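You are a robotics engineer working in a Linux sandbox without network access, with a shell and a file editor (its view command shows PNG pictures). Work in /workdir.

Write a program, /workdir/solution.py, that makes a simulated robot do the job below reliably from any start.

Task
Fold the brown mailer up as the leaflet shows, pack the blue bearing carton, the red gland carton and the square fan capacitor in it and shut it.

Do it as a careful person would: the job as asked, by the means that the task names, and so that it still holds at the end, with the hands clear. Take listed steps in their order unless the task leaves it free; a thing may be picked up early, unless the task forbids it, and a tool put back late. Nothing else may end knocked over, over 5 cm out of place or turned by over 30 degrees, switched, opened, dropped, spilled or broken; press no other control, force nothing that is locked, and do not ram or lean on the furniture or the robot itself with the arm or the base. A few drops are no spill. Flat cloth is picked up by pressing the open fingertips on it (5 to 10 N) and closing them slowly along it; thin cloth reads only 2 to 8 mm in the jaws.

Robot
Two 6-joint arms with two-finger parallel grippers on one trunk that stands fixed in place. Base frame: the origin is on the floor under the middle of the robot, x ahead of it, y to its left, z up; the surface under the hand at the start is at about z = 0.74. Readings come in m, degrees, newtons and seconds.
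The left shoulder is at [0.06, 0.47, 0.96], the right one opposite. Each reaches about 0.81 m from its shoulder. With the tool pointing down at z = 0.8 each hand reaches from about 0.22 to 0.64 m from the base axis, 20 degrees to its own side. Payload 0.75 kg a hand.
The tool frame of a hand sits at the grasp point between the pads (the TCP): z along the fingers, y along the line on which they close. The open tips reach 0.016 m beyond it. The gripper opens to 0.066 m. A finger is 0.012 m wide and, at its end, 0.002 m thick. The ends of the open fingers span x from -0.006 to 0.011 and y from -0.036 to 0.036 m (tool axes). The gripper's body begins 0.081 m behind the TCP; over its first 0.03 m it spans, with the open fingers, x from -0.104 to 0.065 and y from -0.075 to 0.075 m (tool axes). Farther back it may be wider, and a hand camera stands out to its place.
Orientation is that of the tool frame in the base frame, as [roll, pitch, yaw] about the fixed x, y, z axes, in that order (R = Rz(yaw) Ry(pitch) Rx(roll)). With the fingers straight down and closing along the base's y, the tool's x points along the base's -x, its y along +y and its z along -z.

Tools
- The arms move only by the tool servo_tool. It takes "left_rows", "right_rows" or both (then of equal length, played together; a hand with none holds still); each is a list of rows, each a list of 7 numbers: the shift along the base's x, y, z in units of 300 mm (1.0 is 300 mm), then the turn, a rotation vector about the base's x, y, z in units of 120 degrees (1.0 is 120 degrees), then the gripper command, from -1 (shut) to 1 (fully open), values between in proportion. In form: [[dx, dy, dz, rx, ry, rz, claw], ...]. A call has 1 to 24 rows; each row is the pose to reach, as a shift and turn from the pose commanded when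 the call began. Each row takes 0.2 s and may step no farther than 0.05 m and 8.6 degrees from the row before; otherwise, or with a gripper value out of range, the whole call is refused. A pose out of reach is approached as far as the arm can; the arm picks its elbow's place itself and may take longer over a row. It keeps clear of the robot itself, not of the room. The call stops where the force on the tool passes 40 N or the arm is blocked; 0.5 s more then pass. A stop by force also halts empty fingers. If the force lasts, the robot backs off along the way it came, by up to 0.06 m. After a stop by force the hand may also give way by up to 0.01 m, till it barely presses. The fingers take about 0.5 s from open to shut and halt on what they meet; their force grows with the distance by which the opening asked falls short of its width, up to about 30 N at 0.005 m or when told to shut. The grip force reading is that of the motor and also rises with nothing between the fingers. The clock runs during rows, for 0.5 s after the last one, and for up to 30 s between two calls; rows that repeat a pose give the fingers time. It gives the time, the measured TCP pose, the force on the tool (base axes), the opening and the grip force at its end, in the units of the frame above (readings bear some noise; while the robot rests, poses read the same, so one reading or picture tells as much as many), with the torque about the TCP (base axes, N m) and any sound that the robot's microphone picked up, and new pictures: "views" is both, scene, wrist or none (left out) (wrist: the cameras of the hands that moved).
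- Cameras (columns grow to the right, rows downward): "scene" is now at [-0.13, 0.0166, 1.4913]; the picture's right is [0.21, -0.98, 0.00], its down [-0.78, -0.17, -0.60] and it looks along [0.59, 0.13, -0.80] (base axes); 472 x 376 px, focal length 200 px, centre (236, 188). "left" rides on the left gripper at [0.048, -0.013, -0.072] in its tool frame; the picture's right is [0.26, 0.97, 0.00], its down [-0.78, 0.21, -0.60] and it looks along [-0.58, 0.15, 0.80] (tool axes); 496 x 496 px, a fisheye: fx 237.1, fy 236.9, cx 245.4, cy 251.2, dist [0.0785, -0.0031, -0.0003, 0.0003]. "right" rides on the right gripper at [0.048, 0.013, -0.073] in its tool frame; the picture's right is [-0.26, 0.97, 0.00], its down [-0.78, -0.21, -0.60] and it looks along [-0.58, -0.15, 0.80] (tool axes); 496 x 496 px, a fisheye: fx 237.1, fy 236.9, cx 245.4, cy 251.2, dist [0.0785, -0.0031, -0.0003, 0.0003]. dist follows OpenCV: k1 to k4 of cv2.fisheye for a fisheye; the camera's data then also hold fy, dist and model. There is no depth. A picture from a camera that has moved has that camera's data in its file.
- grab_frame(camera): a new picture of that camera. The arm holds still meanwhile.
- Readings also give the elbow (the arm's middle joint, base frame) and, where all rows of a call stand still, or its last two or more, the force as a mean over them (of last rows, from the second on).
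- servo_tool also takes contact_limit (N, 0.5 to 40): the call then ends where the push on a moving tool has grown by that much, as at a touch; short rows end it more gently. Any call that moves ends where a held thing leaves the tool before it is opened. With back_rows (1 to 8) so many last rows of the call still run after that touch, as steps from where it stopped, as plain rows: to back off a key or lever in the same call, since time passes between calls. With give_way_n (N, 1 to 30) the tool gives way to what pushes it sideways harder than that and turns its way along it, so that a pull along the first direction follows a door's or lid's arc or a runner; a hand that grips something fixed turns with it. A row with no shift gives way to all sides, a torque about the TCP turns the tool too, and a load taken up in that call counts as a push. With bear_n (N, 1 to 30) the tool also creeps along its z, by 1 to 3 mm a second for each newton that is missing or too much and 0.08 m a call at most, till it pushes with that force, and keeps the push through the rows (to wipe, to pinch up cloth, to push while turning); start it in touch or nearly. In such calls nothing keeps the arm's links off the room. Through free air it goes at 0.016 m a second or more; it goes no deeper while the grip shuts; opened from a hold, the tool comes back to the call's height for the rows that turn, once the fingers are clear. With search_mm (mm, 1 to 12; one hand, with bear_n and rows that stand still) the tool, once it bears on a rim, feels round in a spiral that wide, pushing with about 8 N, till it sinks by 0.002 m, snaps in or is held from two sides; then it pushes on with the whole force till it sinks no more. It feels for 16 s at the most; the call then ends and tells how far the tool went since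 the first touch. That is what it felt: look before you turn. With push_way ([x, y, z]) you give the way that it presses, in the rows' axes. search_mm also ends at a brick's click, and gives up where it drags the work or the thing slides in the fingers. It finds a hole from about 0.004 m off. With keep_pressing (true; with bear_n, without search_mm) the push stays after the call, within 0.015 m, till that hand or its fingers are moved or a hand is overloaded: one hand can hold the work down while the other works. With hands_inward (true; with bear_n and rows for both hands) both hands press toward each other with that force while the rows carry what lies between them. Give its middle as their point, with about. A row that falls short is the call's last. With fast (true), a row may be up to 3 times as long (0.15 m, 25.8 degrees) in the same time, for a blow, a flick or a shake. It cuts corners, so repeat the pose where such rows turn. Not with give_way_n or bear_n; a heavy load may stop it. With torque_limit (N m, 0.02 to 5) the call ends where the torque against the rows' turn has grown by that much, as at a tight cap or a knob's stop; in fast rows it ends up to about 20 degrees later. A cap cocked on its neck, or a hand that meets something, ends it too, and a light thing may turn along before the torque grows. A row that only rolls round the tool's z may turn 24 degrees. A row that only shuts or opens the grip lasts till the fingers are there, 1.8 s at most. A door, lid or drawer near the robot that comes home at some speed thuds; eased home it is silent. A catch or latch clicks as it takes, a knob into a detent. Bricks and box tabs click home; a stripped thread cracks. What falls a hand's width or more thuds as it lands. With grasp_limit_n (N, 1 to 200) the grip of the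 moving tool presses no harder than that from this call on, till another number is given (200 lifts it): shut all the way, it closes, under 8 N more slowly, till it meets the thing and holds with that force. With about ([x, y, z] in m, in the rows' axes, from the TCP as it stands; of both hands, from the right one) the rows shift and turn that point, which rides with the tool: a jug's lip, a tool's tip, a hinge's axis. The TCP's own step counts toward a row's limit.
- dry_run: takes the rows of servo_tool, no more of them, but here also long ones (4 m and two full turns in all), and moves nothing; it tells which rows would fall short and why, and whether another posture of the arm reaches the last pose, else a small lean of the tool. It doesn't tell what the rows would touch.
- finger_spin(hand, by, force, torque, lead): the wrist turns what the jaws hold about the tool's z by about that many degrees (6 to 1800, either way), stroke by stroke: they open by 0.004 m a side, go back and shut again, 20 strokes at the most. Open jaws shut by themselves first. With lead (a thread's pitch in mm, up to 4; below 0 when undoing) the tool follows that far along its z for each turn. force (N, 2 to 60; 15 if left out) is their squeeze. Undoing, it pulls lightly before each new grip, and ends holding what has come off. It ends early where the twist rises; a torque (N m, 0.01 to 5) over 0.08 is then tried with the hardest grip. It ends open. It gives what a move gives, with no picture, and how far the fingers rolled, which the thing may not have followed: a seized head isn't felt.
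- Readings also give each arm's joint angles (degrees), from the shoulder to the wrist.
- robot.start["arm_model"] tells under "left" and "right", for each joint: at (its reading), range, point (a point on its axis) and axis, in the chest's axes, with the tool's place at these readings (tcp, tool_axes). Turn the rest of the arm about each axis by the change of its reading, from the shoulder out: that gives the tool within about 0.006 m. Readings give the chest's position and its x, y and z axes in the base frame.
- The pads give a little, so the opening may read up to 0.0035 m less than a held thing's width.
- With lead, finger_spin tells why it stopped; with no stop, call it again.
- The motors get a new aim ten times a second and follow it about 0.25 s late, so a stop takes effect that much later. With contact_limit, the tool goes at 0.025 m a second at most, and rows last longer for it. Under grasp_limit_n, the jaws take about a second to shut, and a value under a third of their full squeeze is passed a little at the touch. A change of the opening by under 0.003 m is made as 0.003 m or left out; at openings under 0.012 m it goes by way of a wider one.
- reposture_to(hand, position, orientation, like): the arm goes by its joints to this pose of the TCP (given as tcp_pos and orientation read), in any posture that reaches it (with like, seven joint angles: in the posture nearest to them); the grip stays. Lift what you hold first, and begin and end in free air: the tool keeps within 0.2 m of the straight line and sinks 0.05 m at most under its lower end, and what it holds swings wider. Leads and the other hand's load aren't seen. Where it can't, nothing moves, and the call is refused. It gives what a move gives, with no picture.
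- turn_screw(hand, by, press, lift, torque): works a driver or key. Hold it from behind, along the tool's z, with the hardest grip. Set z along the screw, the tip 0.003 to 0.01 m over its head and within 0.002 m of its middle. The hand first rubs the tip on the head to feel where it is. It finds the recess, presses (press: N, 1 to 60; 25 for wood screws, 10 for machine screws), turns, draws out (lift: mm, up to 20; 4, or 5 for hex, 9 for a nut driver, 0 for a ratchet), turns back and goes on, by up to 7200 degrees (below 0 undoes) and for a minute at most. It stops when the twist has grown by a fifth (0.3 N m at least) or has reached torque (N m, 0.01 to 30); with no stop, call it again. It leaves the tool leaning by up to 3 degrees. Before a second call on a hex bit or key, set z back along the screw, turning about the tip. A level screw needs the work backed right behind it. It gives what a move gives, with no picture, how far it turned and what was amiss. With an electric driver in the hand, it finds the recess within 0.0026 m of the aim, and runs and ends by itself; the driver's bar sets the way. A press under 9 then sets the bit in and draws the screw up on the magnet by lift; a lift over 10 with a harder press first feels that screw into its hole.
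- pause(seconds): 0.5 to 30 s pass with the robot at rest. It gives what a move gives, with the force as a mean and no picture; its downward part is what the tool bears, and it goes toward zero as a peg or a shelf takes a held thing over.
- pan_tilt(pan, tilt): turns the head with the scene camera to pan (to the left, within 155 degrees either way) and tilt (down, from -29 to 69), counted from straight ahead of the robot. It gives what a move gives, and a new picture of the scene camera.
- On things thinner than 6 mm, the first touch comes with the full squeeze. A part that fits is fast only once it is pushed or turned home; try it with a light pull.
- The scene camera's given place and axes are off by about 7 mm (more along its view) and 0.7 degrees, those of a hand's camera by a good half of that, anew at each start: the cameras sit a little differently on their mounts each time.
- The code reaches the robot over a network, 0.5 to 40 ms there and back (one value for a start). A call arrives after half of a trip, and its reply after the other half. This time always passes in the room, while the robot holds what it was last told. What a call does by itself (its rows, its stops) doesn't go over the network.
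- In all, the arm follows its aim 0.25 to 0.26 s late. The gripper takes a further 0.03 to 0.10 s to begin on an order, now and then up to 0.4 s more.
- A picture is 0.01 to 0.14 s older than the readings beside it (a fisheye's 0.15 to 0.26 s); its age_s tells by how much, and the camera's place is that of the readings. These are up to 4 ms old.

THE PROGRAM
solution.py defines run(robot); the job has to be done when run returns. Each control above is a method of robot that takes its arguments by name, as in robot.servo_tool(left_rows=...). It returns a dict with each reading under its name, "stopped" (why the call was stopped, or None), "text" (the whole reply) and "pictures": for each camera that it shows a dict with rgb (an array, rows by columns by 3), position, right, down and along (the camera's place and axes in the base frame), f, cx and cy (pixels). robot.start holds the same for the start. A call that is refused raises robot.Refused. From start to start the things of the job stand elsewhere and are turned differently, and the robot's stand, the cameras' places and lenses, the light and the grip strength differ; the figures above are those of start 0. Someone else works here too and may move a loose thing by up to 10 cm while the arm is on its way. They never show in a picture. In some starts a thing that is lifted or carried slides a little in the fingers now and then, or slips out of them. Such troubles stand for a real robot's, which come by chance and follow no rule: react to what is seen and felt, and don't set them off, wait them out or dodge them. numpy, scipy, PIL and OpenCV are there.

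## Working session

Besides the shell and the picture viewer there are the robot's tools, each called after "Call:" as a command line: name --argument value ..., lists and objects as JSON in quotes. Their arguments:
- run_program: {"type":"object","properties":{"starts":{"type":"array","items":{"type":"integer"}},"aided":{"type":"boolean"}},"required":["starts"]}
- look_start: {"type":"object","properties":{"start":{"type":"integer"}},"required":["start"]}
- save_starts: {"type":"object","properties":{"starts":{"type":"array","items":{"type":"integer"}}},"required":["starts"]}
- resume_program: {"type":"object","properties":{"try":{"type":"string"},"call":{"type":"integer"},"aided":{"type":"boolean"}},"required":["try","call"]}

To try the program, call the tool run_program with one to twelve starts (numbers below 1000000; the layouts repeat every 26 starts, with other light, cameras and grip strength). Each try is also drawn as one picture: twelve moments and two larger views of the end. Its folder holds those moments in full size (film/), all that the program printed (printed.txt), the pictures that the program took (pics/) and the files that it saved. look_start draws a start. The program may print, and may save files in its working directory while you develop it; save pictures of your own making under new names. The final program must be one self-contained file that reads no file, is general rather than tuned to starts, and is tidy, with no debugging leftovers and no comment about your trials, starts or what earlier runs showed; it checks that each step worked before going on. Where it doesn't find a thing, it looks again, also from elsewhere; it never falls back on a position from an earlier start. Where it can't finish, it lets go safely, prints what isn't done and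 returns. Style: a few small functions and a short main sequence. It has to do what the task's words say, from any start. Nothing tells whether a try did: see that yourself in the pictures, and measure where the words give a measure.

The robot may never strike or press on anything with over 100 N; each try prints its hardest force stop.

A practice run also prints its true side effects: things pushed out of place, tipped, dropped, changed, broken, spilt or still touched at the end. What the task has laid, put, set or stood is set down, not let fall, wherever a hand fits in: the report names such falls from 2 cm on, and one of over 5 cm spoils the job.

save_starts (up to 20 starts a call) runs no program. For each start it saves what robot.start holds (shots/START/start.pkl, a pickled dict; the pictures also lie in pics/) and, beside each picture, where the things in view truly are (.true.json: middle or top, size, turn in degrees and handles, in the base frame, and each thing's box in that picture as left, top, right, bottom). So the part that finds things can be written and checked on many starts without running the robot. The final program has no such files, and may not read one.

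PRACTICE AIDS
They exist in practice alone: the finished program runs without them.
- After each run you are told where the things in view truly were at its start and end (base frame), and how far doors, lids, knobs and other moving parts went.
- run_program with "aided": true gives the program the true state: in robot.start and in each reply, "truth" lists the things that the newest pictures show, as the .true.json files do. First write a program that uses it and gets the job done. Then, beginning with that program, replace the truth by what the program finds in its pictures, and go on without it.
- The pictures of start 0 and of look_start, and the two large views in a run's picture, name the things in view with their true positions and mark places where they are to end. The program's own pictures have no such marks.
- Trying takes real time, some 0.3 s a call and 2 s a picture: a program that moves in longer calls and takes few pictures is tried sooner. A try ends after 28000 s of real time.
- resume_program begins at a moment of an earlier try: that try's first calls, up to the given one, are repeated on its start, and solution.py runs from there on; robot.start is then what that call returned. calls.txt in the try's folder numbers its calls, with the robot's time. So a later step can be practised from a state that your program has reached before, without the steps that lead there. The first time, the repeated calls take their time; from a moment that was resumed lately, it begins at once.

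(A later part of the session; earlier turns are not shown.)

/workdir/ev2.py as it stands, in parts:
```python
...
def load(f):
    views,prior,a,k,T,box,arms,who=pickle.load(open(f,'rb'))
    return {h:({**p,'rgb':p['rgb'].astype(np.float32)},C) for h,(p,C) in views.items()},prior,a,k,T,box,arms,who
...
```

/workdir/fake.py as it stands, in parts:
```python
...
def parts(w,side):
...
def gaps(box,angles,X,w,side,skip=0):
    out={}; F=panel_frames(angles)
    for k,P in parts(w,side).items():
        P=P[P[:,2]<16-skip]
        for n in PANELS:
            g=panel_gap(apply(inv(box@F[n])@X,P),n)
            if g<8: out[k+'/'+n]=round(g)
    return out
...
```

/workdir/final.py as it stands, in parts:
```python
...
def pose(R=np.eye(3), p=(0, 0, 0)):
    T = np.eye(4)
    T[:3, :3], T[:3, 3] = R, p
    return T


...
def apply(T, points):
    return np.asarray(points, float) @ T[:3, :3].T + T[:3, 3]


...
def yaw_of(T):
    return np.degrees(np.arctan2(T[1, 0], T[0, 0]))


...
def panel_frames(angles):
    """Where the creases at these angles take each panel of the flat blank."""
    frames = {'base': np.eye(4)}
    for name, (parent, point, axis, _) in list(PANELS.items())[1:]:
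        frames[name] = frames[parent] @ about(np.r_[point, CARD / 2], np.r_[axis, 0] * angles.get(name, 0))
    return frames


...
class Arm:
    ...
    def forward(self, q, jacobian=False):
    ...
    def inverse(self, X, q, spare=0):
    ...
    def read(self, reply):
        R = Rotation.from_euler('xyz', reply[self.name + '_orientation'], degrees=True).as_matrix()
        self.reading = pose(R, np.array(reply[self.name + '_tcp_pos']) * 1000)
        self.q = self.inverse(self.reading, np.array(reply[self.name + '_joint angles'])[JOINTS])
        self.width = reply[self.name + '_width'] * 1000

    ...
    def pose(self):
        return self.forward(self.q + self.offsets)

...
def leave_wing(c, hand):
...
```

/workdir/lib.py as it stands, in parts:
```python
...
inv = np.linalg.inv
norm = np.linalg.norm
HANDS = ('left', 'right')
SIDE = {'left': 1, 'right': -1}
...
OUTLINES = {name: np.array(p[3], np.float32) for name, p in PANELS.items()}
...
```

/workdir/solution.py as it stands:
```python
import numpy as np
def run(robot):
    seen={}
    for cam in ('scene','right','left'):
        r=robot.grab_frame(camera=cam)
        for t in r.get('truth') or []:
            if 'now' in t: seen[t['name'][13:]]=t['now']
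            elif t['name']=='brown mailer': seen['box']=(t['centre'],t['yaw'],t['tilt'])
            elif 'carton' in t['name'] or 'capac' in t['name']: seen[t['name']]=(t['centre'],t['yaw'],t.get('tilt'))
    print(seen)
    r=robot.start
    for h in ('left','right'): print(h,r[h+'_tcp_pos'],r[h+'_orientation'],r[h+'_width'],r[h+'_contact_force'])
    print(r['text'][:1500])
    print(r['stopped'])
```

Call:
resume_program --try "077_start5202" --call 757 --aided true

```text
start 5202: the program ran to its end; ended at 1238 s after 3 calls; force stops 1, the hardest at 40 N; side effects: spares box right dust is still touched; spares box left dust is still touched; picture: runs/080_start5202/film.png
truly, at the start (base frame, m): brown mailer middle [0.265, 0.025, 0.741], turned -108.0 degrees; blue bearing carton middle [0.446, 0.383, 0.748], turned -71.0 degrees; brown mailer inside top [0.269, 0.024, 0.743], turned -108.0 degrees; red gland carton middle [0.489, 0.257, 0.749], turned -172.0 degrees; square fan capacitor middle [0.387, -0.239, 0.748], turned -104.0 degrees; brown mailer right back ear middle [0.31, -0.116, 0.741], turned to 0.0 degrees (shut 90.0, open 0.0); brown mailer right lid wing middle [0.397, -0.135, 0.741], turned to 0.0 degrees (shut 90.0, open 0.0); brown mailer back wall middle [0.349, -0.003, 0.741], turned to -0.0 degrees (shut 90.0, open 0.0); brown mailer lid middle [0.431, -0.03, 0.741], turned to -0.0 degrees (shut 90.0, open 0.0); brown mailer right outer wall middle [0.224, -0.098, 0.741], turned to -0.0 degrees (shut 90.0, open 0.0); brown mailer right wall top middle [0.213, -0.132, 0.741], turned to 0.0 degrees (shut 90.0, open 0.0); brown mailer right inner wall middle [0.203, -0.164, 0.741], turned to 0.0 degrees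 (shut 90.0, open 0.0); brown mailer tuck flap middle [0.51, -0.056, 0.741], turned to -0.0 degrees (shut 90.0, open 0.0); brown mailer right front ear middle [0.145, -0.062, 0.741], turned to -0.0 degrees (shut 90.0, open 0.0); brown mailer left lid wing middle [0.466, 0.074, 0.741], turned to 0.0 degrees (shut 90.0, open 0.0); brown mailer left back ear middle [0.385, 0.111, 0.741], turned to 0.0 degrees (shut 90.0, open 0.0)
truly, at the end (base frame, m): brown mailer middle [0.409, -0.046, 0.76], turned -96.0 degrees; blue bearing carton middle [0.378, -0.072, 0.766], turned 83.0 degrees; red gland carton middle [0.385, -0.008, 0.763], turned -6.0 degrees; square fan capacitor middle [0.428, -0.046, 0.775], turned 88.0 degrees; brown mailer left lid wing middle [0.402, 0.049, 0.845], turned to 87.2 degrees (shut 90.0, open 0.0); brown mailer right lid wing middle [0.383, -0.125, 0.858], turned to 87.2 degrees (shut 90.0, open 0.0); brown mailer left wall top middle [0.406, 0.054, 0.815], turned to 82.6 degrees (shut 90.0, open 0.0); brown mailer right wall top middle [0.386, -0.135, 0.829], turned to 89.0 degrees (shut 90.0, open 0.0); brown mailer left front ear middle [0.381, 0.054, 0.776], turned to 89.5 degrees (shut 90.0, open 0.0); brown mailer left inner wall middle [0.411, 0.047, 0.786], turned to 96.6 degrees (shut 90.0, open 0.0); brown mailer left outer wall middle [0.412, 0.054, 0.784], turned to 89.6 degrees (shut 90.0, open 0.0); brown mailer right front ear middle [0.362, -0.135, 0.79], turned to 89.5 degrees (shut 90.0, open 0.0); brown mailer right outer wall middle [0.392, -0.141, 0.799], turned to 89.5 degrees (shut 90.0, open 0.0); brown mailer right inner wall middle [0.393, -0.134, 0.798], turned to 90.3 degrees (shut 90.0, open 0.0); brown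 mailer lid middle [0.408, -0.038, 0.869], turned to 36.7 degrees (shut 90.0, open 0.0); brown mailer tuck flap middle [0.339, -0.029, 0.9], turned to 48.3 degrees (shut 90.0, open 0.0)
truly, parts that move: brown mailer right back ear turns from 90 (shut) to 0 (open) degrees: 0 at the start, 0 to 0 on the way, 0 at the end; brown mailer right lid wing turns from 90 (shut) to 0 (open) degrees: 0 at the start, 0 to 87.4 on the way, 87.2 at the end; brown mailer back wall turns from 90 (shut) to 0 (open) degrees: -0 at the start, -0 to -0 on the way, -0 at the end; brown mailer lid turns from 90 (shut) to 0 (open) degrees: -0 at the start, -0 to 39 on the way, 36.7 at the end; brown mailer right outer wall turns from 90 (shut) to 0 (open) degrees: -0 at the start, -0 to 89.5 on the way, 89.5 at the end; brown mailer right wall top turns from 90 (shut) to 0 (open) degrees: 0 at the start, 0 to 89 on the way, 89 at the end; brown mailer right inner wall turns from 90 (shut) to 0 (open) degrees: 0 at the start, 0 to 90.3 on the way, 90.3 at the end; brown mailer tuck flap turns from 90 (shut) to 0 (open) degrees: -0 at the start, -0 to 48.3 on the way, 48.3 at the end
{'box': ([0.409, -0.046, 0.76], -96.0, 13), 'blue bearing carton': ([0.378, -0.072, 0.766], 83.0, 13), 'red gland carton': ([0.385, -0.008, 0.763], -6.0, 13), 'left lid wing': 87.2, 'right lid wing': 87.2, 'left wall top': 82.6, 'right wall top': 89.0, 'left front ear': 89.5, 'left inner wall': 96.6, 'left outer wall': 89.6, 'right front ear': 89.5, 'right outer wall': 89.5, 'lid': 36.7, 'tuck flap': 48.3, 'front wall': 89.5, 'right inner wall': 90.3}
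left [0.3618, 0.0466, 0.8551] [-154.0, 79.3, -167.0] 0.0027 [-0.4, -0.8, 2.2]
right [0.3328, -0.1121, 0.8823] [-179.6, 73.9, -150.6] 0.0328 [-3.0, -5.8, 4.9]
t: 1237.4
left_tcp_pos: [0.3618, 0.0466, 0.8551]
left_orientation: [-154.0, 79.3, -167.0]
left_contact_force: [-0.4, -0.8, 2.2]
left_moment: [0.1, 0.09, 0.09]
left_width: 0.0027
left_grip_force: 20.8
left_joint angles: [73.7, 41.0, 0.0, 108.7, 68.6, -67.0, -23.8]
left_elbow: [0.1282, 0.2381, 1.1472]
right_tcp_pos: [0.3328, -0.1121, 0.8823]
right_orientation: [-179.6, 73.9, -150.6]
right_contact_force: [-3.0, -5.8, 4.9]
right_moment: [-0.16, 0.19, 0.02]
right_width: 0.0328
right_grip_force: 0.6
right_joint angles: [68.4, 22.5, 0.0, 135.0, 46.4, -57.2, -17.0]
right_elbow: [0.1229, -0.3121, 1.215]
right joints allow a turn about the tool's z of: [190.0, -150.0]
chest position: [0.0, 0.0, 0.96]
chest axes: [[1.0, 0.0, 0.0], [0.0, 1.0, 0.0], [0.0, 0.0, 1.0]]
head pan, tilt: [-0.1, 54.0]
stops so far: 1, the hardest at 40 N
stopped in row 5 (right hand): the force on the tool passed its limit at 40 N (the readings are from after the stop); the commanded pose is now the measured one
stopped in row 5 (right hand): the force on the tool passed its limit at 40 N (the readings are from after the stop); the commanded pose is now the measured one
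```

Call:
resume_program --try "077_start5202" --call 756 --aided true

```text
start 5202: the program ran to its end; ended at 1236 s after 3 calls; force stops 0; side effects: spares box right dust is still touched; spares box left dust is still touched; picture: runs/081_start5202/film.png
truly, at the start (base frame, m): brown mailer middle [0.265, 0.025, 0.741], turned -108.0 degrees; blue bearing carton middle [0.446, 0.383, 0.748], turned -71.0 degrees; brown mailer inside top [0.269, 0.024, 0.743], turned -108.0 degrees; red gland carton middle [0.489, 0.257, 0.749], turned -172.0 degrees; square fan capacitor middle [0.387, -0.239, 0.748], turned -104.0 degrees; brown mailer right back ear middle [0.31, -0.116, 0.741], turned to 0.0 degrees (shut 90.0, open 0.0); brown mailer right lid wing middle [0.397, -0.135, 0.741], turned to 0.0 degrees (shut 90.0, open 0.0); brown mailer back wall middle [0.349, -0.003, 0.741], turned to -0.0 degrees (shut 90.0, open 0.0); brown mailer lid middle [0.431, -0.03, 0.741], turned to -0.0 degrees (shut 90.0, open 0.0); brown mailer right outer wall middle [0.224, -0.098, 0.741], turned to -0.0 degrees (shut 90.0, open 0.0); brown mailer right wall top middle [0.213, -0.132, 0.741], turned to 0.0 degrees (shut 90.0, open 0.0); brown mailer right inner wall middle [0.203, -0.164, 0.741], turned to 0.0 degrees (shut 90.0, open 0.0); brown mailer tuck flap middle [0.51, -0.056, 0.741], turned to -0.0 degrees (shut 90.0, open 0.0); brown mailer right front ear middle [0.145, -0.062, 0.741], turned to -0.0 degrees (shut 90.0, open 0.0); brown mailer left lid wing middle [0.466, 0.074, 0.741], turned to 0.0 degrees (shut 90.0, open 0.0); brown mailer left back ear middle [0.385, 0.111, 0.741], turned to 0.0 degrees (shut 90.0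, open 0.0)
truly, at the end (base frame, m): brown mailer middle [0.404, -0.022, 0.752], turned -96.0 degrees; blue bearing carton middle [0.376, -0.051, 0.763], turned 83.0 degrees; brown mailer inside top [0.408, -0.023, 0.754], turned -96.0 degrees; red gland carton middle [0.385, 0.014, 0.761], turned -7.0 degrees; brown mailer left lid wing middle [0.411, 0.07, 0.828], turned to 87.8 degrees (shut 90.0, open 0.0); brown mailer left wall top middle [0.414, 0.076, 0.81], turned to 83.1 degrees (shut 90.0, open 0.0); brown mailer right lid wing middle [0.392, -0.104, 0.839], turned to 87.8 degrees (shut 90.0, open 0.0); brown mailer left front ear middle [0.382, 0.077, 0.777], turned to 89.5 degrees (shut 90.0, open 0.0); brown mailer right wall top middle [0.393, -0.113, 0.821], turned to 90.1 degrees (shut 90.0, open 0.0); brown mailer left inner wall middle [0.413, 0.071, 0.78], turned to 97.0 degrees (shut 90.0, open 0.0); brown mailer left outer wall middle [0.414, 0.077, 0.778], turned to 89.5 degrees (shut 90.0, open 0.0); brown mailer right front ear middle [0.362, -0.112, 0.788], turned to 89.5 degrees (shut 90.0, open 0.0); brown mailer right outer wall middle [0.393, -0.118, 0.79], turned to 89.5 degrees (shut 90.0, open 0.0); brown mailer lid middle [0.416, -0.018, 0.851], turned to 48.4 degrees (shut 90.0, open 0.0); brown mailer tuck flap middle [0.347, -0.008, 0.882], turned to 48.2 degrees (shut 90.0, open 0.0); brown mailer front wall middle [0.347, -0.014, 0.783], turned to 89.5 degrees (shut 90.0, open 0.0)
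truly, parts that move: brown mailer right back ear turns from 90 (shut) to 0 (open) degrees: 0 at the start, 0 to 0 on the way, 0 at the end; brown mailer right lid wing turns from 90 (shut) to 0 (open) degrees: 0 at the start, -3.1 to 95.2 on the way, 87.8 at the end; brown mailer back wall turns from 90 (shut) to 0 (open) degrees: -0 at the start, -0 to -0 on the way, -0 at the end; brown mailer lid turns from 90 (shut) to 0 (open) degrees: -0 at the start, -0 to 48.4 on the way, 48.4 at the end; brown mailer right outer wall turns from 90 (shut) to 0 (open) degrees: -0 at the start, -0 to 89.6 on the way, 89.5 at the end; brown mailer right wall top turns from 90 (shut) to 0 (open) degrees: 0 at the start, 0 to 90.2 on the way, 90.1 at the end; brown mailer right inner wall turns from 90 (shut) to 0 (open) degrees: 0 at the start, 0 to 89.8 on the way, 89.8 at the end; brown mailer tuck flap turns from 90 (shut) to 0 (open) degrees: -0 at the start, -0 to 62.8 on the way, 48.2 at the end
{'box': ([0.404, -0.022, 0.752], -96.0, 4), 'blue bearing carton': ([0.376, -0.051, 0.763], 83.0, 4), 'red gland carton': ([0.385, 0.014, 0.761], -7.0, 4), 'square fan capacitor': ([0.428, -0.026, 0.763], 88.0, 4), 'left lid wing': 87.8, 'left wall top': 83.1, 'right lid wing': 87.8, 'left front ear': 89.5, 'right wall top': 90.1, 'left inner wall': 97.0, 'left outer wall': 89.5, 'right front ear': 89.5, 'right outer wall': 89.5, 'right inner wall': 89.8, 'left back ear': 89.5, 'lid': 48.4, 'tuck flap': 48.2, 'front wall': 89.5}
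left [0.371, 0.0667, 0.8386] [-168.0, 78.8, -177.9] 0.002 [-4.5, -10.0, -0.4]
right [0.3336, -0.0894, 0.8613] [179.1, 79.1, -168.9] 0.0289 [4.4, 23.6, -11.4]
t: 1236.1
left_tcp_pos: [0.371, 0.0667, 0.8386]
left_orientation: [-168.0, 78.8, -177.9]
left_contact_force: [-4.5, -10.0, -0.4]
left_mean force: [-3.02, -9.98, 0.18]
left_moment: [-0.08, -0.14, 0.18]
left_width: 0.002
left_grip_force: 21.6
left_joint angles: [72.2, 42.4, 0.0, 109.7, 70.0, -67.4, -24.4]
left_elbow: [0.1349, 0.2361, 1.1422]
right_tcp_pos: [0.3336, -0.0894, 0.8613]
right_orientation: [179.1, 79.1, -168.9]
right_contact_force: [4.4, 23.6, -11.4]
right_mean force: [5.06, 24.08, -11.78]
right_moment: [-0.05, 0.31, 0.12]
right_width: 0.0289
right_grip_force: 6.6
right_joint angles: [76.5, 35.3, 0.0, 119.5, 71.2, -69.4, -24.2]
right_elbow: [0.112, -0.254, 1.1701]
right joints allow a turn about the tool's z of: [200.0, -150.0]
chest position: [0.0, 0.0, 0.96]
chest axes: [[1.0, 0.0, 0.0], [0.0, 1.0, 0.0], [0.0, 0.0, 1.0]]
head pan, tilt: [-0.1, 54.0]
None
```

Call:
resume_program --try "077_start5202" --call 755 --aided true

```text
start 5202: the program ran to its end; ended at 1233 s after 3 calls; force stops 0; side effects: spares box left dust is still touched; picture: runs/082_start5202/film.png
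truly, at the start (base frame, m): brown mailer middle [0.265, 0.025, 0.741], turned -108.0 degrees; blue bearing carton middle [0.446, 0.383, 0.748], turned -71.0 degrees; brown mailer inside top [0.269, 0.024, 0.743], turned -108.0 degrees; red gland carton middle [0.489, 0.257, 0.749], turned -172.0 degrees; square fan capacitor middle [0.387, -0.239, 0.748], turned -104.0 degrees; brown mailer right back ear middle [0.31, -0.116, 0.741], turned to 0.0 degrees (shut 90.0, open 0.0); brown mailer right lid wing middle [0.397, -0.135, 0.741], turned to 0.0 degrees (shut 90.0, open 0.0); brown mailer back wall middle [0.349, -0.003, 0.741], turned to -0.0 degrees (shut 90.0, open 0.0); brown mailer lid middle [0.431, -0.03, 0.741], turned to -0.0 degrees (shut 90.0, open 0.0); brown mailer right outer wall middle [0.224, -0.098, 0.741], turned to -0.0 degrees (shut 90.0, open 0.0); brown mailer right wall top middle [0.213, -0.132, 0.741], turned to 0.0 degrees (shut 90.0, open 0.0); brown mailer right inner wall middle [0.203, -0.164, 0.741], turned to 0.0 degrees (shut 90.0, open 0.0); brown mailer tuck flap middle [0.51, -0.056, 0.741], turned to -0.0 degrees (shut 90.0, open 0.0); brown mailer right front ear middle [0.145, -0.062, 0.741], turned to -0.0 degrees (shut 90.0, open 0.0); brown mailer left lid wing middle [0.466, 0.074, 0.741], turned to 0.0 degrees (shut 90.0, open 0.0); brown mailer left back ear middle [0.385, 0.111, 0.741], turned to 0.0 degrees (shut 90.0, open 0.0)
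truly, at the end (base frame, m): brown mailer middle [0.417, 0.001, 0.742], turned -95.0 degrees; blue bearing carton middle [0.39, -0.028, 0.751], turned 85.0 degrees; brown mailer inside top [0.421, 0.001, 0.743], turned -95.0 degrees; red gland carton middle [0.397, 0.037, 0.752], turned -5.0 degrees; brown mailer right lid wing middle [0.407, -0.086, 0.822], turned to 88.1 degrees (shut 90.0, open 0.0); brown mailer right wall top middle [0.409, -0.094, 0.805], turned to 90.1 degrees (shut 90.0, open 0.0); brown mailer left lid wing middle [0.422, 0.088, 0.822], turned to 89.8 degrees (shut 90.0, open 0.0); brown mailer left wall top middle [0.424, 0.096, 0.805], turned to 83.1 degrees (shut 90.0, open 0.0); brown mailer left front ear middle [0.393, 0.099, 0.772], turned to 89.5 degrees (shut 90.0, open 0.0); brown mailer right outer wall middle [0.408, -0.097, 0.773], turned to 89.6 degrees (shut 90.0, open 0.0); brown mailer right front ear middle [0.377, -0.091, 0.772], turned to 89.5 degrees (shut 90.0, open 0.0); brown mailer left outer wall middle [0.425, 0.1, 0.773], turned to 89.6 degrees (shut 90.0, open 0.0); brown mailer lid middle [0.43, 0.0, 0.84], turned to 48.8 degrees (shut 90.0, open 0.0); brown mailer tuck flap middle [0.36, 0.006, 0.871], turned to 48.8 degrees (shut 90.0, open 0.0); brown mailer front wall middle [0.36, 0.006, 0.773], turned to 89.5 degrees (shut 90.0, open 0.0); leaflet middle [0.683, -0.151, 0.873], turned -100.0 degrees
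truly, parts that move: brown mailer right back ear turns from 90 (shut) to 0 (open) degrees: 0 at the start, 0 to 0 on the way, 0 at the end; brown mailer right lid wing turns from 90 (shut) to 0 (open) degrees: 0 at the start, -3.1 to 95.2 on the way, 88.1 at the end; brown mailer back wall turns from 90 (shut) to 0 (open) degrees: -0 at the start, -0 to -0 on the way, -0 at the end; brown mailer lid turns from 90 (shut) to 0 (open) degrees: -0 at the start, -0 to 48.8 on the way, 48.8 at the end; brown mailer right outer wall turns from 90 (shut) to 0 (open) degrees: -0 at the start, -0 to 89.6 on the way, 89.6 at the end; brown mailer right wall top turns from 90 (shut) to 0 (open) degrees: 0 at the start, 0 to 90.2 on the way, 90.1 at the end; brown mailer right inner wall turns from 90 (shut) to 0 (open) degrees: 0 at the start, 0 to 89.2 on the way, 89.2 at the end; brown mailer tuck flap turns from 90 (shut) to 0 (open) degrees: -0 at the start, -0 to 62.8 on the way, 48.8 at the end
{'box': ([0.417, 0.001, 0.742], -95.0, 0), 'blue bearing carton': ([0.39, -0.028, 0.751], 85.0, 0), 'red gland carton': ([0.397, 0.037, 0.752], -5.0, 0), 'square fan capacitor': ([0.441, -0.002, 0.752], 89.0, 0), 'right lid wing': 88.1, 'right wall top': 90.1, 'left lid wing': 89.8, 'left wall top': 83.1, 'right inner wall': 89.2, 'left front ear': 89.5, 'right outer wall': 89.6, 'right front ear': 89.5, 'left inner wall': 96.2, 'left outer wall': 89.6, 'left back ear': 89.5, 'lid': 48.8, 'tuck flap': 48.8, 'front wall': 89.5}
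left [0.3822, 0.0832, 0.833] [-172.1, 78.3, -178.9] 0.002 [-0.9, -0.1, -0.4]
right [0.3798, -0.062, 0.8342] [-174.9, 78.5, -165.9] 0.0257 [-0.5, 3.5, -5.3]
t: 1233.0
left_tcp_pos: [0.3822, 0.0832, 0.833]
left_orientation: [-172.1, 78.3, -178.9]
left_contact_force: [-0.9, -0.1, -0.4]
left_mean force: [0.77, 0.12, 0.17]
left_moment: [0.11, -0.09, 0.04]
left_width: 0.002
left_grip_force: 21.6
left_joint angles: [70.6, 42.7, 0.0, 110.0, 71.5, -67.7, -24.7]
left_elbow: [0.1419, 0.2371, 1.1402]
right_tcp_pos: [0.3798, -0.062, 0.8342]
right_orientation: [-174.9, 78.5, -165.9]
right_contact_force: [-0.5, 3.5, -5.3]
right_mean force: [0.06, 3.45, -5.54]
right_moment: [0.01, 0.09, -0.1]
right_width: 0.0257
right_grip_force: 0.1
right_joint angles: [71.5, 43.8, 0.0, 106.7, 71.2, -66.7, -29.5]
right_elbow: [0.14, -0.232, 1.1351]
right joints allow a turn about the tool's z of: [200.0, -140.0]
chest position: [0.0, 0.0, 0.96]
chest axes: [[1.0, 0.0, 0.0], [0.0, 1.0, 0.0], [0.0, 0.0, 1.0]]
head pan, tilt: [-0.1, 54.0]
None
```

```bash
cd /workdir && python3 - <<'EOF'
from PIL import Image
import glob
W=Image.new('RGB',(1500,1000))
for j,d in enumerate(('082','081')):
    fs=sorted(glob.glob(f'runs/{d}_start5202/pics/*.png'))
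    sc=[f for f in fs if 'scene' in f][-1]; l=[f for f in fs if 'left' in f][-1]; r=[f for f in fs if 'right' in f][-1]
    W.paste(Image.open(sc).convert('RGB').crop((161,85,311,235)).resize((500,500),Image.LANCZOS),(0,500*j))
    for k,f in enumerate((l,r)):
        import numpy as np
        a=np.asarray(Image.open(f).convert('RGB'))/255.
        W.paste(Image.fromarray((a**.6*255).astype('uint8')),(500+500*k,500*j))
W.save('v/a.png')
EOF
```

```text
(no output)
```

View /workdir/v/a.png

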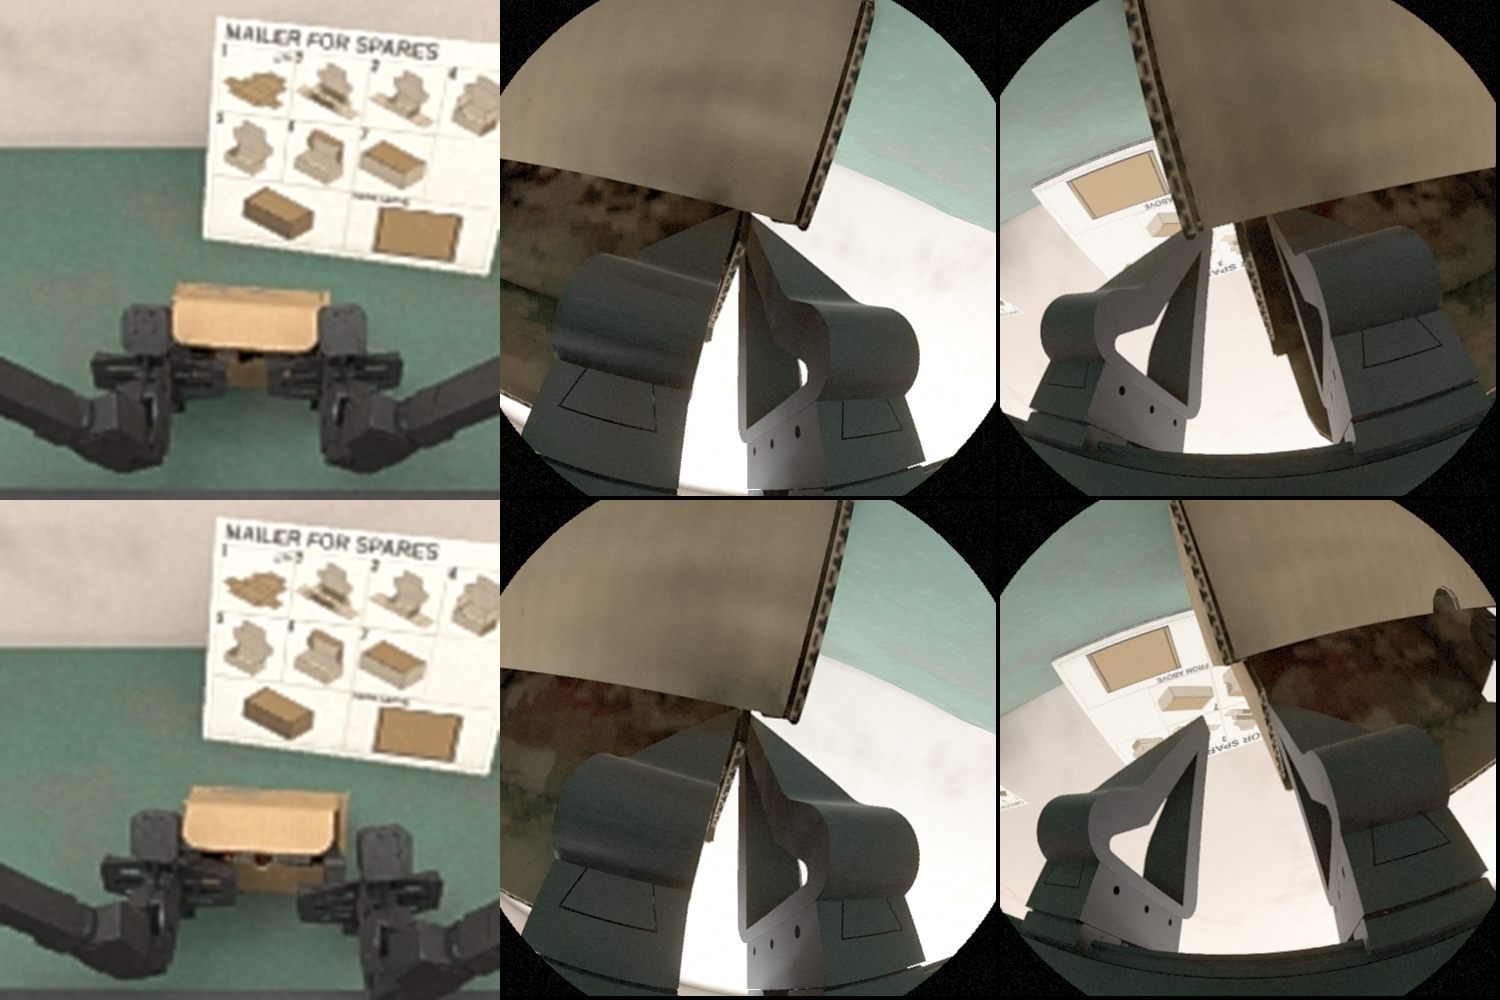

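```bash
cd /workdir
for d in runs/069_* runs/070_* runs/071_* runs/076_* runs/077_*; do n=$(wc -l < $d/calls.txt); echo -n "$d ($n): "; grep reposture $d/calls.txt | awk '{printf "%s ", $1}'; echo; done; cat fake.py | head -60; cat dev.py | head -120
```

```text
runs/069_start32 (834): 1 2 70 71 518 519 574 575 
runs/069_start33 (796): 1 2 
runs/069_start34 (781): 1 2 526 527 
runs/069_start35 (854): 1 2 525 526 581 582 
runs/069_start39 (832): 1 2 505 506 558 559 
runs/069_start54 (794): 1 2 487 488 
runs/070_start36 (860): 1 2 47 48 540 541 591 592 
runs/070_start37 (885): 1 2 550 551 598 599 
runs/070_start38 (804): 1 2 537 538 
runs/070_start40 (794): 1 2 272 273 279 280 512 513 563 564 
runs/070_start41 (798): 1 2 
runs/070_start42 (775): 1 2 515 516 
runs/071_start2617 (842): 1 2 504 505 560 561 
runs/071_start2618 (811): 1 2 563 564 
runs/071_start2619 (831): 1 2 518 519 
runs/071_start2620 (713): 1 2 
runs/071_start2621 (851): 1 2 50 51 529 530 
runs/071_start2622 (857): 1 2 594 595 
runs/071_start2623 (748): 1 2 497 498 
runs/076_start2600 (773): 1 2 468 469 
runs/076_start2601 (883): 1 2 539 540 599 600 858 859 
runs/076_start2603 (811): 1 2 538 539 
runs/076_start2620 (816): 1 2 247 248 485 486 537 538 
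runs/076_start2624 (861): 1 2 
runs/076_start2625 (872): 1 2 463 464 851 852 
runs/077_start5202 (843): 1 2 563 564 758 759 
runs/077_start5204 (802): 1 2 482 483 
runs/077_start5205 (934): 1 2 363 364 366 367 573 574 
runs/077_start5206 (827): 1 2 357 358 503 504 559 560 
runs/077_start5211 (790): 1 2 484 485 
runs/077_start5213 (824): 1 2 802 803 
"""offline kinematic check of solution.run from a checkpoint"""
import os,sys,pickle,glob,numpy as np,lib,dev
from lib import *
def boxpts(x,y,z,n=4): return np.stack(np.meshgrid(np.linspace(*x,n),np.linspace(*y,2*n),np.linspace(*z,n)),-1).reshape(-1,3)
def parts(w,side):
    F=[]
    for s in (1,-1):
        sec=np.array([[16,-2,8,0,2],[-20,-15,16,3.6,19],[-40,-22,24,5.6,25],[-55,-27,30,6,27],[-72,-27,30,6,28]],float)
        for z in np.arange(16,-73,-4):
            x0,x1,y0,y1=[np.interp(-z,-sec[:,0],sec[:,k]) for k in (1,2,3,4)]
            F+=[[x,s*(y+w/2),z] for x in np.linspace(x0,x1,4) for y in (y0,y1)]
    return {'finger':np.array(F),'rail':boxpts((-38,30),(-76,76),(-103,-72),6),'fish':boxpts((30,66),(-13*side-18,-13*side+18),(-92,-70)),
            'd405':np.vstack([boxpts((-113,-60),(-22,22),(-135,-94)),boxpts((-60,-38),(-22,22),(-115,-95))]),'wrist':boxpts((-37,37),(-30,30),(-230,-103),5)}
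def panel_gap(P,name):
    q=OUTLINES[name]; near=np.flatnonzero(abs(P[:,2]-1.5)<25)
    if not len(near): return 99
    d=np.array([-cv2.pointPolygonTest(q,(float(P[i,0]),float(P[i,1])),True) for i in near])
    return np.hypot(np.maximum(d,0),np.maximum(abs(P[near,2]-1.5)-1.5,0)).min()
def gaps(box,angles,X,w,side,skip=0):
    out={}; F=panel_frames(angles)
    for k,P in parts(w,side).items():
        P=P[P[:,2]<16-skip]
        for n in PANELS:
            g=panel_gap(apply(inv(box@F[n])@X,P),n)
            if g<8: out[k+'/'+n]=round(g)
    return out
class FakeRobot:
    n=0; Refused=KeyboardInterrupt; truth=[dict(name='brown mailer',centre=0,yaw=0,tilt=0)]
    def pause(s,**k): return None
def install(c,verbose=False):
    from scipy.spatial import cKDTree
    st={'t':0}
    def commands(self,arm,steps,hold):
        out=[]
        for X,grip in steps:
            q=arm.inverse(X,arm.aim+arm.offsets,8)-arm.offsets
            out.append((X,grip,q,abs(q-arm.aim).max())); arm.aim,arm.grip=q,grip
        return out
    def play(self,cmds):
        import traceback
        fr=[f for f in traceback.extract_stack() if f.filename.endswith(('job.py','solution.py'))][-1]
        warn={}
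        def note(k,v,lo=True):
            warn[k]=round(float((min if lo else max)(warn.get(k,v),v)))
        for i in range(len(next(iter(cmds.values())))):
            st['t']+=.2; pts={}
            for h,a in self.arms.items():
                if h in cmds:
                    X,g,q,dq=cmds[h][i]; a.q=q; a.width=(g if g>0 else 62 if self.squeeze<5 else 45 if self.carrying else 7); self.clicks+=1; e=norm((a.pose-X)[:3,3])+norm(turn_of(a.pose@inv(X)))
                    if e>1: note(h[0]+' IK',e,0)
                    if abs(q[4])<12: note(h[0]+' q6',abs(q[4]))
                    if dq>14: note(h[0]+' dq',dq,0)
                    m=np.minimum(q-a.limits[:,0],a.limits[:,1]-q)
                    if m.min()<4: note(h[0]+f' lim{m.argmin()}',m.min())
                pts[h]={k:apply(a.pose,P) for k,P in parts(a.width,a.side).items()}
                if h in cmds:
                    for k,P in pts[h].items():
                        if k!='finger' and P[:,2].min()<TABLE+9: note(h[0]+' table '+k,P[:,2].min()-TABLE)
                        d=np.hypot(np.maximum(P[:,0]-170,0),np.maximum(P[:,2]-830,0)).min()
                        if d<15: note(h[0]+' plate '+k,d)
import pickle, glob, os, traceback, numpy as np
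from lib import *
np.set_printoptions(suppress=True,precision=1,linewidth=200)
class Rec:
    """wraps the robot: counts calls, keeps a log"""
    def __init__(s,robot,n=0): s._r=robot; s.n=n; s.start=robot.start; s.Refused=robot.Refused; s.log=[]; s.truth=None
    def __getattr__(s,k):
        f=getattr(s._r,k)
        def g(**a):
            r=f(**a); s.n+=1
            if r.get('truth'): s.truth=r['truth']
            return r
        return g
def key(r): return (round(r['t'],1),tuple(r['left_joint angles']),tuple(r['right_joint angles']))
def mark(c,name):
    rob=c.robot; c.take(rob.pause(seconds=.5)); c.robot=None
    pickle.dump((key(c.reply),rob.n,c),open(f'ck_{name}.pkl','wb')); c.robot=rob
    print('MARK',name,'call',rob.n,'t',c.reply['t'])
def begin(robot):
    if robot.start['t']<0.01: return Cell(Rec(robot)),None
    best=[]; me=key(robot.start)
    for f in glob.glob('/workdir/runs/*/ck_*.pkl'):
        if os.path.getmtime(f)<os.path.getmtime('/workdir/job_046.py'): continue
        k,n,c=pickle.load(open(f,'rb')); best.append((abs(k[0]-me[0])*.15+abs(np.subtract(k[1]+k[2],me[1]+me[2])).max(),f,n,c))
    d,f,n,c=min(best,key=lambda b:b[0])
    assert d<6,(d,f)
    c.robot=Rec(robot,n); c.take(robot.start); print('resumed',f,d); return c,os.path.basename(f)[3:-4]
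SH={'brown mailer ':'','left ':'L','right ':'R',' wall':'',' ear':'E','lid wing':'wing',' flap':'','wall ':''}
def truth(c):
    out={}
    for t in c.robot.truth or []:
        n=t['name']
        if 'now' in t:
            for a,b in SH.items(): n=n.replace(a,b)
            out[n]=t['now']
        elif n=='brown mailer': out['box']=(t['centre'],t['yaw']+90,t['tilt'])
    return out
def tipof(c,h): return apply(inv(c.box)@c.arms[h].pose,TIP)
def snap(c,tag,cams=('scene',)):
    T={}; pics={}
    for cam in cams:
        pics[cam]=(c.bare_view if tag=='item' else c.view)(cam); T.update(truth(c))
    c.nsnap=getattr(c,'nsnap',0)+1
    pickle.dump((pics,c.box,{h:(a.pose,a.width) for h,a in c.arms.items()},T,dict(c.angles)),open(f'snap_{c.nsnap:03d}_{tag}.pkl','wb'))
    print(tag,'L',tipof(c,'left'),round(c.arms['left'].width,1),'R',tipof(c,'right'),round(c.arms['right'].width,1),' '.join(f'{k}={v}' for k,v in T.items() if k=='box' or abs(v)>1))
    return T
_take=Cell.take
def take(self,reply):
    _take(self,reply)
    odd=[l[:150] for l in reply['text'].split('\n') if 'out of reach' in l or l.startswith('stopped') or 'sound' in l or 'hear' in l]
    if odd: print('   !!',reply['t'],odd)
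    big={h[0]:np.r_[reply[h+'_contact_force']].round() for h in HANDS if norm(reply[h+'_contact_force'])>LOUD[0]}
    if big and 'grab' not in reply['text'][:40]: print('   F',reply['t'],*[f'{k}{v}' for k,v in big.items()])
LOUD=[28]
Cell.take=take
_look=Cell.look
def short(n):
    for a,b in SH.items(): n=n.replace(a,b)
    return n
def look(c,*a,**k):
    prior=(c.box,dict(c.angles)); views={}; T={}
    for h in ('scene',*HANDS):
        pic,cam=c.view(h); views[h]=({**pic,'rgb':np.clip(pic['rgb'],0,255).astype(np.uint8)},cam); T.update(truth(c))
    c.view=lambda h:({**views[h][0],'rgb':views[h][0]['rgb'].astype(np.float32)},views[h][1])
    d=_look(c,*a,**k); del c.view
    c.nlook=getattr(c,'nlook',0)+1
    pickle.dump((views,prior,a,k,dict(T),c.box,{h:(x.pose,x.width) for h,x in c.arms.items()},traceback.extract_stack()[-2].name),open(f'look_{c.nlook:03d}.pkl','wb'))
    b=T.pop('box',None)
    e=np.r_[c.box[:2,3]-np.array(b[0][:2])*1000,yaw_of(c.box)-b[1]] if b else ''
    say('look',*[h[0] for h in (a[0] if a else ())],'n',getattr(c,'count',0),'moved',d,np.r_[c.box[:2,3],yaw_of(c.box)],'err',e,' '.join(f'{short(n)}={v:.0f}/{T.get(short(n),"?")}' for n,v in c.angles.items() if abs(v-T.get(short(n),v))>4 or n in [*(a[1] if len(a)>1 else ()),*k.get('search',())]))
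    return d
Cell.look=look
def item_truth(c,name):
    for t in c.robot.truth or []:
        if t['name']==name: return np.r_[np.array(t['centre'])*1000,t['yaw'],t['tilt']]

OLD={'inner':3,'back':4,'walls':5,'leftside':6,'sides':7,'tray':8,'red':11,'tucked':12,'led':13,'step1':1,'step2':2}
def resume(robot,steps):
    import dev
    c,at=dev.begin(robot)
    k=0 if not at else OLD[at] if at in OLD else int(at[1:])
    return c,steps[k:int(os.environ.get('UNTIL',UNTIL[0]))]
UNTIL=[99]

import builtins, sys
_print=builtins.print
def quiet(*a,**k):
    with open('log.txt','a') as f: _print(*a,file=f)
    if str(a[0]).startswith('Stopped'): _print(*a)
_begin=begin
def begin(robot):
    builtins.print=quiet
    return _begin(robot)
```

```bash
cd /workdir && sed -n 60,100p fake.py; ls runs/063_start20/ck_* | tr '\n' ' '; cat > t_leave.py <<'EOF'
import pickle, numpy as np, sys
import dev, job
from job import *
import importlib.util
src=open('fake.py').read().split('class FakeRobot')[0]; exec(src)
k,n,c=pickle.load(open('runs/063_start20/ck_s13.pkl','rb'))
print(c.box[:3,3],yaw_of(c.box),c.angles)
for h in HANDS:
    a=c.arms[h]; X=a.target; s=SIDE[h]
    print(h,'X',X[:3,3],'z',X[:3,2],'y',X[:3,1],'q',a.q,'lim',a.limits.T)
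    for sh in ([0,0,0],[-20,0,6],[-36,0,10],[-44,40,22],[-45,0,13],[-50,0,14],[-55,0,16],[-60,0,18],[-70,0,20],[-60,40,26],[-50,0,0],[-56,0,6]):
        Y=pose(p=np.multiply(sh,[1,s,1]))@X
        q=a.inverse(Y,a.q+a.offsets); e=norm((a.forward(q)-Y)[:3,3])
        P={k:apply(Y,p) for k,p in parts(26,s).items()}
        pl={k:round(np.hypot(np.maximum(p[:,0]-170,0),np.maximum(p[:,2]-830,0)).min()) for k,p in P.items()}
        # depth of finger in the wing's outline
        F=c.box@panel_frames(c.angles)[h+' wing']
        fp=apply(inv(F)@Y,parts(26,s)['finger']); d=max(cv2.pointPolygonTest(OUTLINES[h+' wing'],(float(p[0]),float(p[1])),True) for p in fp)
        print(sh,'q',q,'err',round(e,1),'plate',min(pl.values()),'depth',round(d,1),gaps(c.box,c.angles,Y,26,s))
EOF
python3 t_leave.py
```

```text
                        if d<15: note(h[0]+' plate '+k,d)
                    if verbose:
                        for k,g in gaps(self.box,self.angles,a.pose,a.width,a.side,25).items(): note(h[0]+' '+k,g)
            d=cKDTree(np.vstack(list(pts['left'].values()))).query(np.vstack(list(pts['right'].values())))[0].min()
            if d<25: note('hands',d)
        if warn: print(f'  {fr.name}:{fr.lineno}',warn)
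        return True
    def jump(self,name,X,flip=False):
        a=self.arms[name]; q=a.inverse(X,a.q+a.offsets)
        if (q[4]<0)!=flip: q=np.r_[q[:3], q[3] % 360 - 180, -q[4], q[5] % 360 - 180]
        a.aim=a.q=a.inverse(X,q)-a.offsets; print('jump',name,a.q)
    def look(self,cams=(),free=(),search={}):
        for k,v in search.items(): self.angles[k]=min(max(v),86)
        return 0
    Cell.commands,Cell.play,Cell.jump,Cell.look=commands,play,jump,look
    Cell.go=lambda self,speed=150,within=1.5,**p:self.move(speed,**p)
    Cell.take=lambda self,r:None
    Cell.push=lambda self,name,path,*a,**k:self.move(**{name:list(path)})
    dev.snap=lambda *a,**k:{}
    dev.mark=lambda c,n:print('MARK',n,round(st['t']))
    dev.say=lib.say=lambda *a:None
    c.robot=FakeRobot()
    import job
    truth={'square fan capacitor':planar(488,-165,-101),'blue bearing carton':planar(398,440,112),'red gland carton':planar(571,367,108)}
    truth.update(eval(os.environ.get('ITEMS','{}')))
    job.spot_item=lambda c,n,w=():c.items.get(n,truth[n]) if getattr(c,'faked',0) else truth[n]
    job.search_item=lambda view,n,centre,*a:(c.items[n],1)
    job.holds_item=lambda *a:True
    Cell.bare_view=Cell.view=lambda s,n:None
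    job.top_view=lambda *a:top_view({'rgb':np.zeros((9,9,3),np.uint8)+np.uint8(TABLE_COLOUR),'f':0,'cx':4,'cy':4},np.eye(4),*a[-4:])
    Cell.view=lambda s,n:()
    job.item_truth=lambda *a:None
    job.search_angle=lambda *a:90; job.free_depth=lambda v:700; Cell.survey=lambda s:True
    for a in c.arms.values(): a.q=a.aim
if __name__=='__main__':
    f=sorted(glob.glob(f'runs/{os.environ.get("RUN","*")}/ck_{sys.argv[1]}.pkl'))[-1]; c=pickle.load(open(f,'rb'))[2]
    dev.begin=lambda r:(c,sys.argv[1])
    install(c,'-v' in sys.argv)
    if '-b' in sys.argv: c.box=planar(*eval(sys.argv[sys.argv.index('-b')+1]))
    import job; job.Cell=lambda r:c
    import solution; solution.run(c.robot)
runs/063_start20/ck_s1.pkl runs/063_start20/ck_s10.pkl runs/063_start20/ck_s11.pkl runs/063_start20/ck_s12.pkl runs/063_start20/ck_s13.pkl runs/063_start20/ck_s14.pkl runs/063_start20/ck_s2.pkl runs/063_start20/ck_s3.pkl runs/063_start20/ck_s4.pkl runs/063_start20/ck_s5.pkl runs/063_start20/ck_s6.pkl runs/063_start20/ck_s7.pkl runs/063_start20/ck_s8.pkl runs/063_start20/ck_s9.pkl [425.   8. 740.] 0.0 {'left inner': 90, 'right inner': 90, 'left back ear': 90, 'right back ear': 90, 'back': 89, 'left front ear': 90, 'right front ear': 90, 'front': 89, 'left outer': 90, 'left top': 90, 'right outer': 90, 'right top': 90, 'lid': 50, 'tuck': 55, 'left wing': 89, 'right wing': 89}
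left X [391.4  96.9 826.7] z [ 1.  -0.1 -0.2] y [ 0.1  1.  -0. ] q [ 69.9  42.8 110.7  70.9 -65.4 -28.8] lim [[-175. -104.    2. -175. -105. -175.]
 [ 175.   70.  178.  175.  126.  175.]]
[0, 0, 0] q [ 68.9  42.3 110.4  73.3 -65.8 -26.7] err 0.0 plate 16 depth 20.4 {'finger/tuck': 0}
[-20, 0, 6] q [ 71.7  40.7 112.4  75.8 -67.2 -26.7] err 0.0 plate 15 depth 1.8 {'finger/tuck': 3}
[-36, 0, 10] q [ 74.   39.6 113.7  77.9 -68.3 -26.8] err 0.0 plate 17 depth -14.6 {}
[-44, 40, 22] q [ 73.5  34.2 123.6  75.7 -69.1 -22. ] err 0.0 plate 24 depth -26.7 {}
[-45, 0, 13] q [ 75.4  38.9 114.4  79.1 -68.9 -26.9] err 0.0 plate 15 depth -24.1 {}
[-50, 0, 14] q [ 76.1  38.6 114.7  79.8 -69.2 -26.9] err 0.0 plate 15 depth -29.1 {}
[-55, 0, 16] q [ 76.9  38.2 115.1  80.5 -69.5 -27.1] err 0.0 plate 17 depth -34.5 {}
[-60, 0, 18] q [ 77.7  37.7 115.4  81.3 -69.8 -27.2] err 0.0 plate 19 depth -39.9 {}
[-70, 0, 20] q [ 79.2  37.2 116.   82.7 -70.5 -27.3] err 0.0 plate 17 depth -50.0 {}
[-60, 40, 26] q [ 76.2  33.1 124.7  78.2 -70.1 -22.3] err 0.0 plate 27 depth -43.0 {}
[-50, 0, 0] q [ 76.1  41.  114.   79.2 -69.5 -25.1] err 0.0 plate 1 depth -25.6 {}
[-56, 0, 6] q [ 77.   39.9 114.7  80.2 -69.8 -25.7] err 0.0 plate 7 depth -32.9 {}
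right X [391.4 -80.9 826.7] z [ 1.   0.1 -0.2] y [-0.1  1.   0. ] q [ 69.6  43.8 107.   76.8 -65.7 -29.2] lim [[-175. -104.    2. -175. -105. -175.]
 [ 175.   70.  178.  175.  126.  175.]]
[0, 0, 0] q [ 69.7  43.6 106.7  75.1 -65.6 -29.3] err 0.0 plate 16 depth 20.4 {'finger/tuck': 0}
[-20, 0, 6] q [ 72.4  42.1 108.6  77.4 -67.  -29.3] err 0.0 plate 15 depth 1.8 {'finger/tuck': 3}
[-36, 0, 10] q [ 74.7  41.  110.   79.4 -68.1 -29.3] err 0.0 plate 17 depth -14.6 {}
[-44, 40, 22] q [ 74.2  35.4 120.1  77.2 -68.8 -24.5] err 0.0 plate 24 depth -26.7 {}
[-45, 0, 13] q [ 76.   40.3 110.6  80.6 -68.7 -29.4] err 0.0 plate 15 depth -24.1 {}
[-50, 0, 14] q [ 76.7  40.  111.   81.2 -69.1 -29.4] err 0.0 plate 15 depth -29.1 {}
[-55, 0, 16] q [ 77.4  39.6 111.3  81.9 -69.4 -29.6] err 0.0 plate 17 depth -34.5 {}
[-60, 0, 18] q [ 78.2  39.1 111.7  82.6 -69.8 -29.7] err 0.0 plate 19 depth -39.9 {}
[-70, 0, 20] q [ 79.6  38.6 112.2  83.9 -70.5 -29.8] err 0.0 plate 17 depth -50.0 {}
[-60, 40, 26] q [ 76.8  34.3 121.2  79.6 -69.9 -24.7] err 0.0 plate 27 depth -43.0 {}
[-50, 0, 0] q [ 76.7  42.3 110.3  80.6 -69.3 -27.7] err 0.0 plate 1 depth -25.6 {}
[-56, 0, 6] q [ 77.6  41.2 110.9  81.6 -69.7 -28.3] err 0.0 plate 7 depth -32.9 {}
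```

```bash
cd /workdir && cat runs/077_start5211/printed.txt | head; sed -n 545,625p runs/077_start5211/calls.txt | awk '{printf "%s:%s:%s  ", $1,$2,substr($4,1,5)}'; echo; echo; sed -n 335,375p runs/077_start5206/calls.txt | awk '{printf "%s:%s:%s  ", $1,$2,substr($4,1,5)}'; echo; echo;  sed -n 340,380p runs/077_start5205/calls.txt | awk '{printf "%s:%s:%s  ", $1,$2,substr($4,1,5)}'; echo; grep MARK runs/063_start20/log.txt | tr '\n' ';'
```

```text
545:863.9:servo  546:865.2:servo  547:866.8:servo  548:868.4:servo  549:869.5:servo  550:870.8:servo  551:872.4:servo  552:873.9:servo  553:875.0:servo  554:877.1:servo  555:879.3:servo  556:879.3:grab_  557:879.4:grab_  558:879.4:grab_  559:882.7:servo  560:885.5:servo  561:886.6:servo  562:887.7:servo  563:888.8:servo  564:888.8:grab_  565:890.7:servo  566:890.7:grab_  567:892.1:servo  568:893.6:servo  569:896.3:servo  570:897.6:servo  571:903.0:servo  572:905.5:servo  573:906.6:servo  574:906.6:grab_  575:910.0:servo  576:911.5:servo  577:912.6:servo  578:913.8:servo  579:914.9:servo  580:916.6:servo  581:917.7:servo  582:918.9:servo  583:920.0:servo  584:921.9:servo  585:923.6:servo  586:923.6:grab_  587:927.0:servo  588:932.4:servo  589:934.9:servo  590:936.0:servo  591:937.2:servo  592:938.3:servo  593:941.9:servo  594:943.0:servo  595:944.1:servo  596:945.2:servo  597:945.2:grab_  598:947.1:servo  599:947.1:grab_  600:948.5:servo  601:949.6:servo  602:950.8:servo  603:952.3:servo  604:955.4:servo  605:956.7:servo  606:962.1:servo  607:966.3:servo  608:967.4:servo  609:967.4:grab_  610:970.5:servo  611:972.0:servo  612:973.2:servo  613:974.3:servo  614:975.4:servo  615:977.1:servo  616:978.5:servo  617:979.8:servo  618:981.5:servo  619:983.4:servo  620:983.4:grab_  621:986.2:servo  622:991.6:servo  623:994.1:servo  624:995.3:servo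  625:996.4:servo  

335:482.7:servo  336:485.0:servo  337:487.4:servo  338:487.4:grab_  339:487.5:grab_  340:490.3:servo  341:491.6:servo  342:492.7:servo  343:493.9:servo  344:493.9:grab_  345:494.0:grab_  346:495.5:servo  347:496.6:servo  348:497.7:servo  349:498.9:servo  350:499.7:servo  351:501.2:servo  352:503.1:servo  353:504.2:servo  354:505.6:servo  355:507.3:servo  356:508.0:servo  357:508.7:repos  358:509.5:repos  359:512.0:servo  360:514.3:servo  361:514.3:grab_  362:514.4:grab_  363:516.7:servo  364:518.0:servo  365:519.1:servo  366:519.1:grab_  367:519.2:grab_  368:519.2:grab_  369:521.3:servo  370:522.5:servo  371:524.6:servo  372:525.9:servo  373:527.7:servo  374:533.2:servo  375:537.3:servo  

340:462.5:servo  341:463.6:servo  342:464.7:servo  343:466.7:servo  344:468.0:servo  345:469.1:servo  346:470.3:servo  347:471.4:servo  348:471.4:grab_  349:471.5:grab_  350:471.5:grab_  351:473.9:servo  352:473.9:grab_  353:474.0:grab_  354:474.0:grab_  355:476.0:servo  356:477.3:servo  357:478.5:servo  358:479.6:servo  359:479.6:grab_  360:479.7:grab_  361:479.7:grab_  362:481.3:servo  363:482.0:repos  364:482.8:repos  365:483.5:servo  366:484.2:repos  367:485.0:repos  368:489.1:servo  369:490.6:servo  370:492.4:servo  371:492.4:grab_  372:492.5:grab_  373:492.5:grab_  374:494.9:servo  375:497.2:servo  376:498.6:servo  377:499.7:servo  378:500.8:servo  379:500.8:grab_  380:500.9:grab_  
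MARK s1 call 25 t 27.8;MARK s2 call 143 t 163.1;MARK s3 call 188 t 218.1;MARK s4 call 295 t 386.5;MARK s5 call 431 t 621.5;MARK s6 call 499 t 713.0;MARK s7 call 556 t 795.4;MARK s8 call 587 t 829.8;MARK s9 call 627 t 890.9;MARK s10 call 666 t 949.6;MARK s11 call 702 t 1008.9;MARK s12 call 715 t 1034.9;MARK s13 call 754 t 1108.1;MARK s14 call 838 t 1226.9;
```

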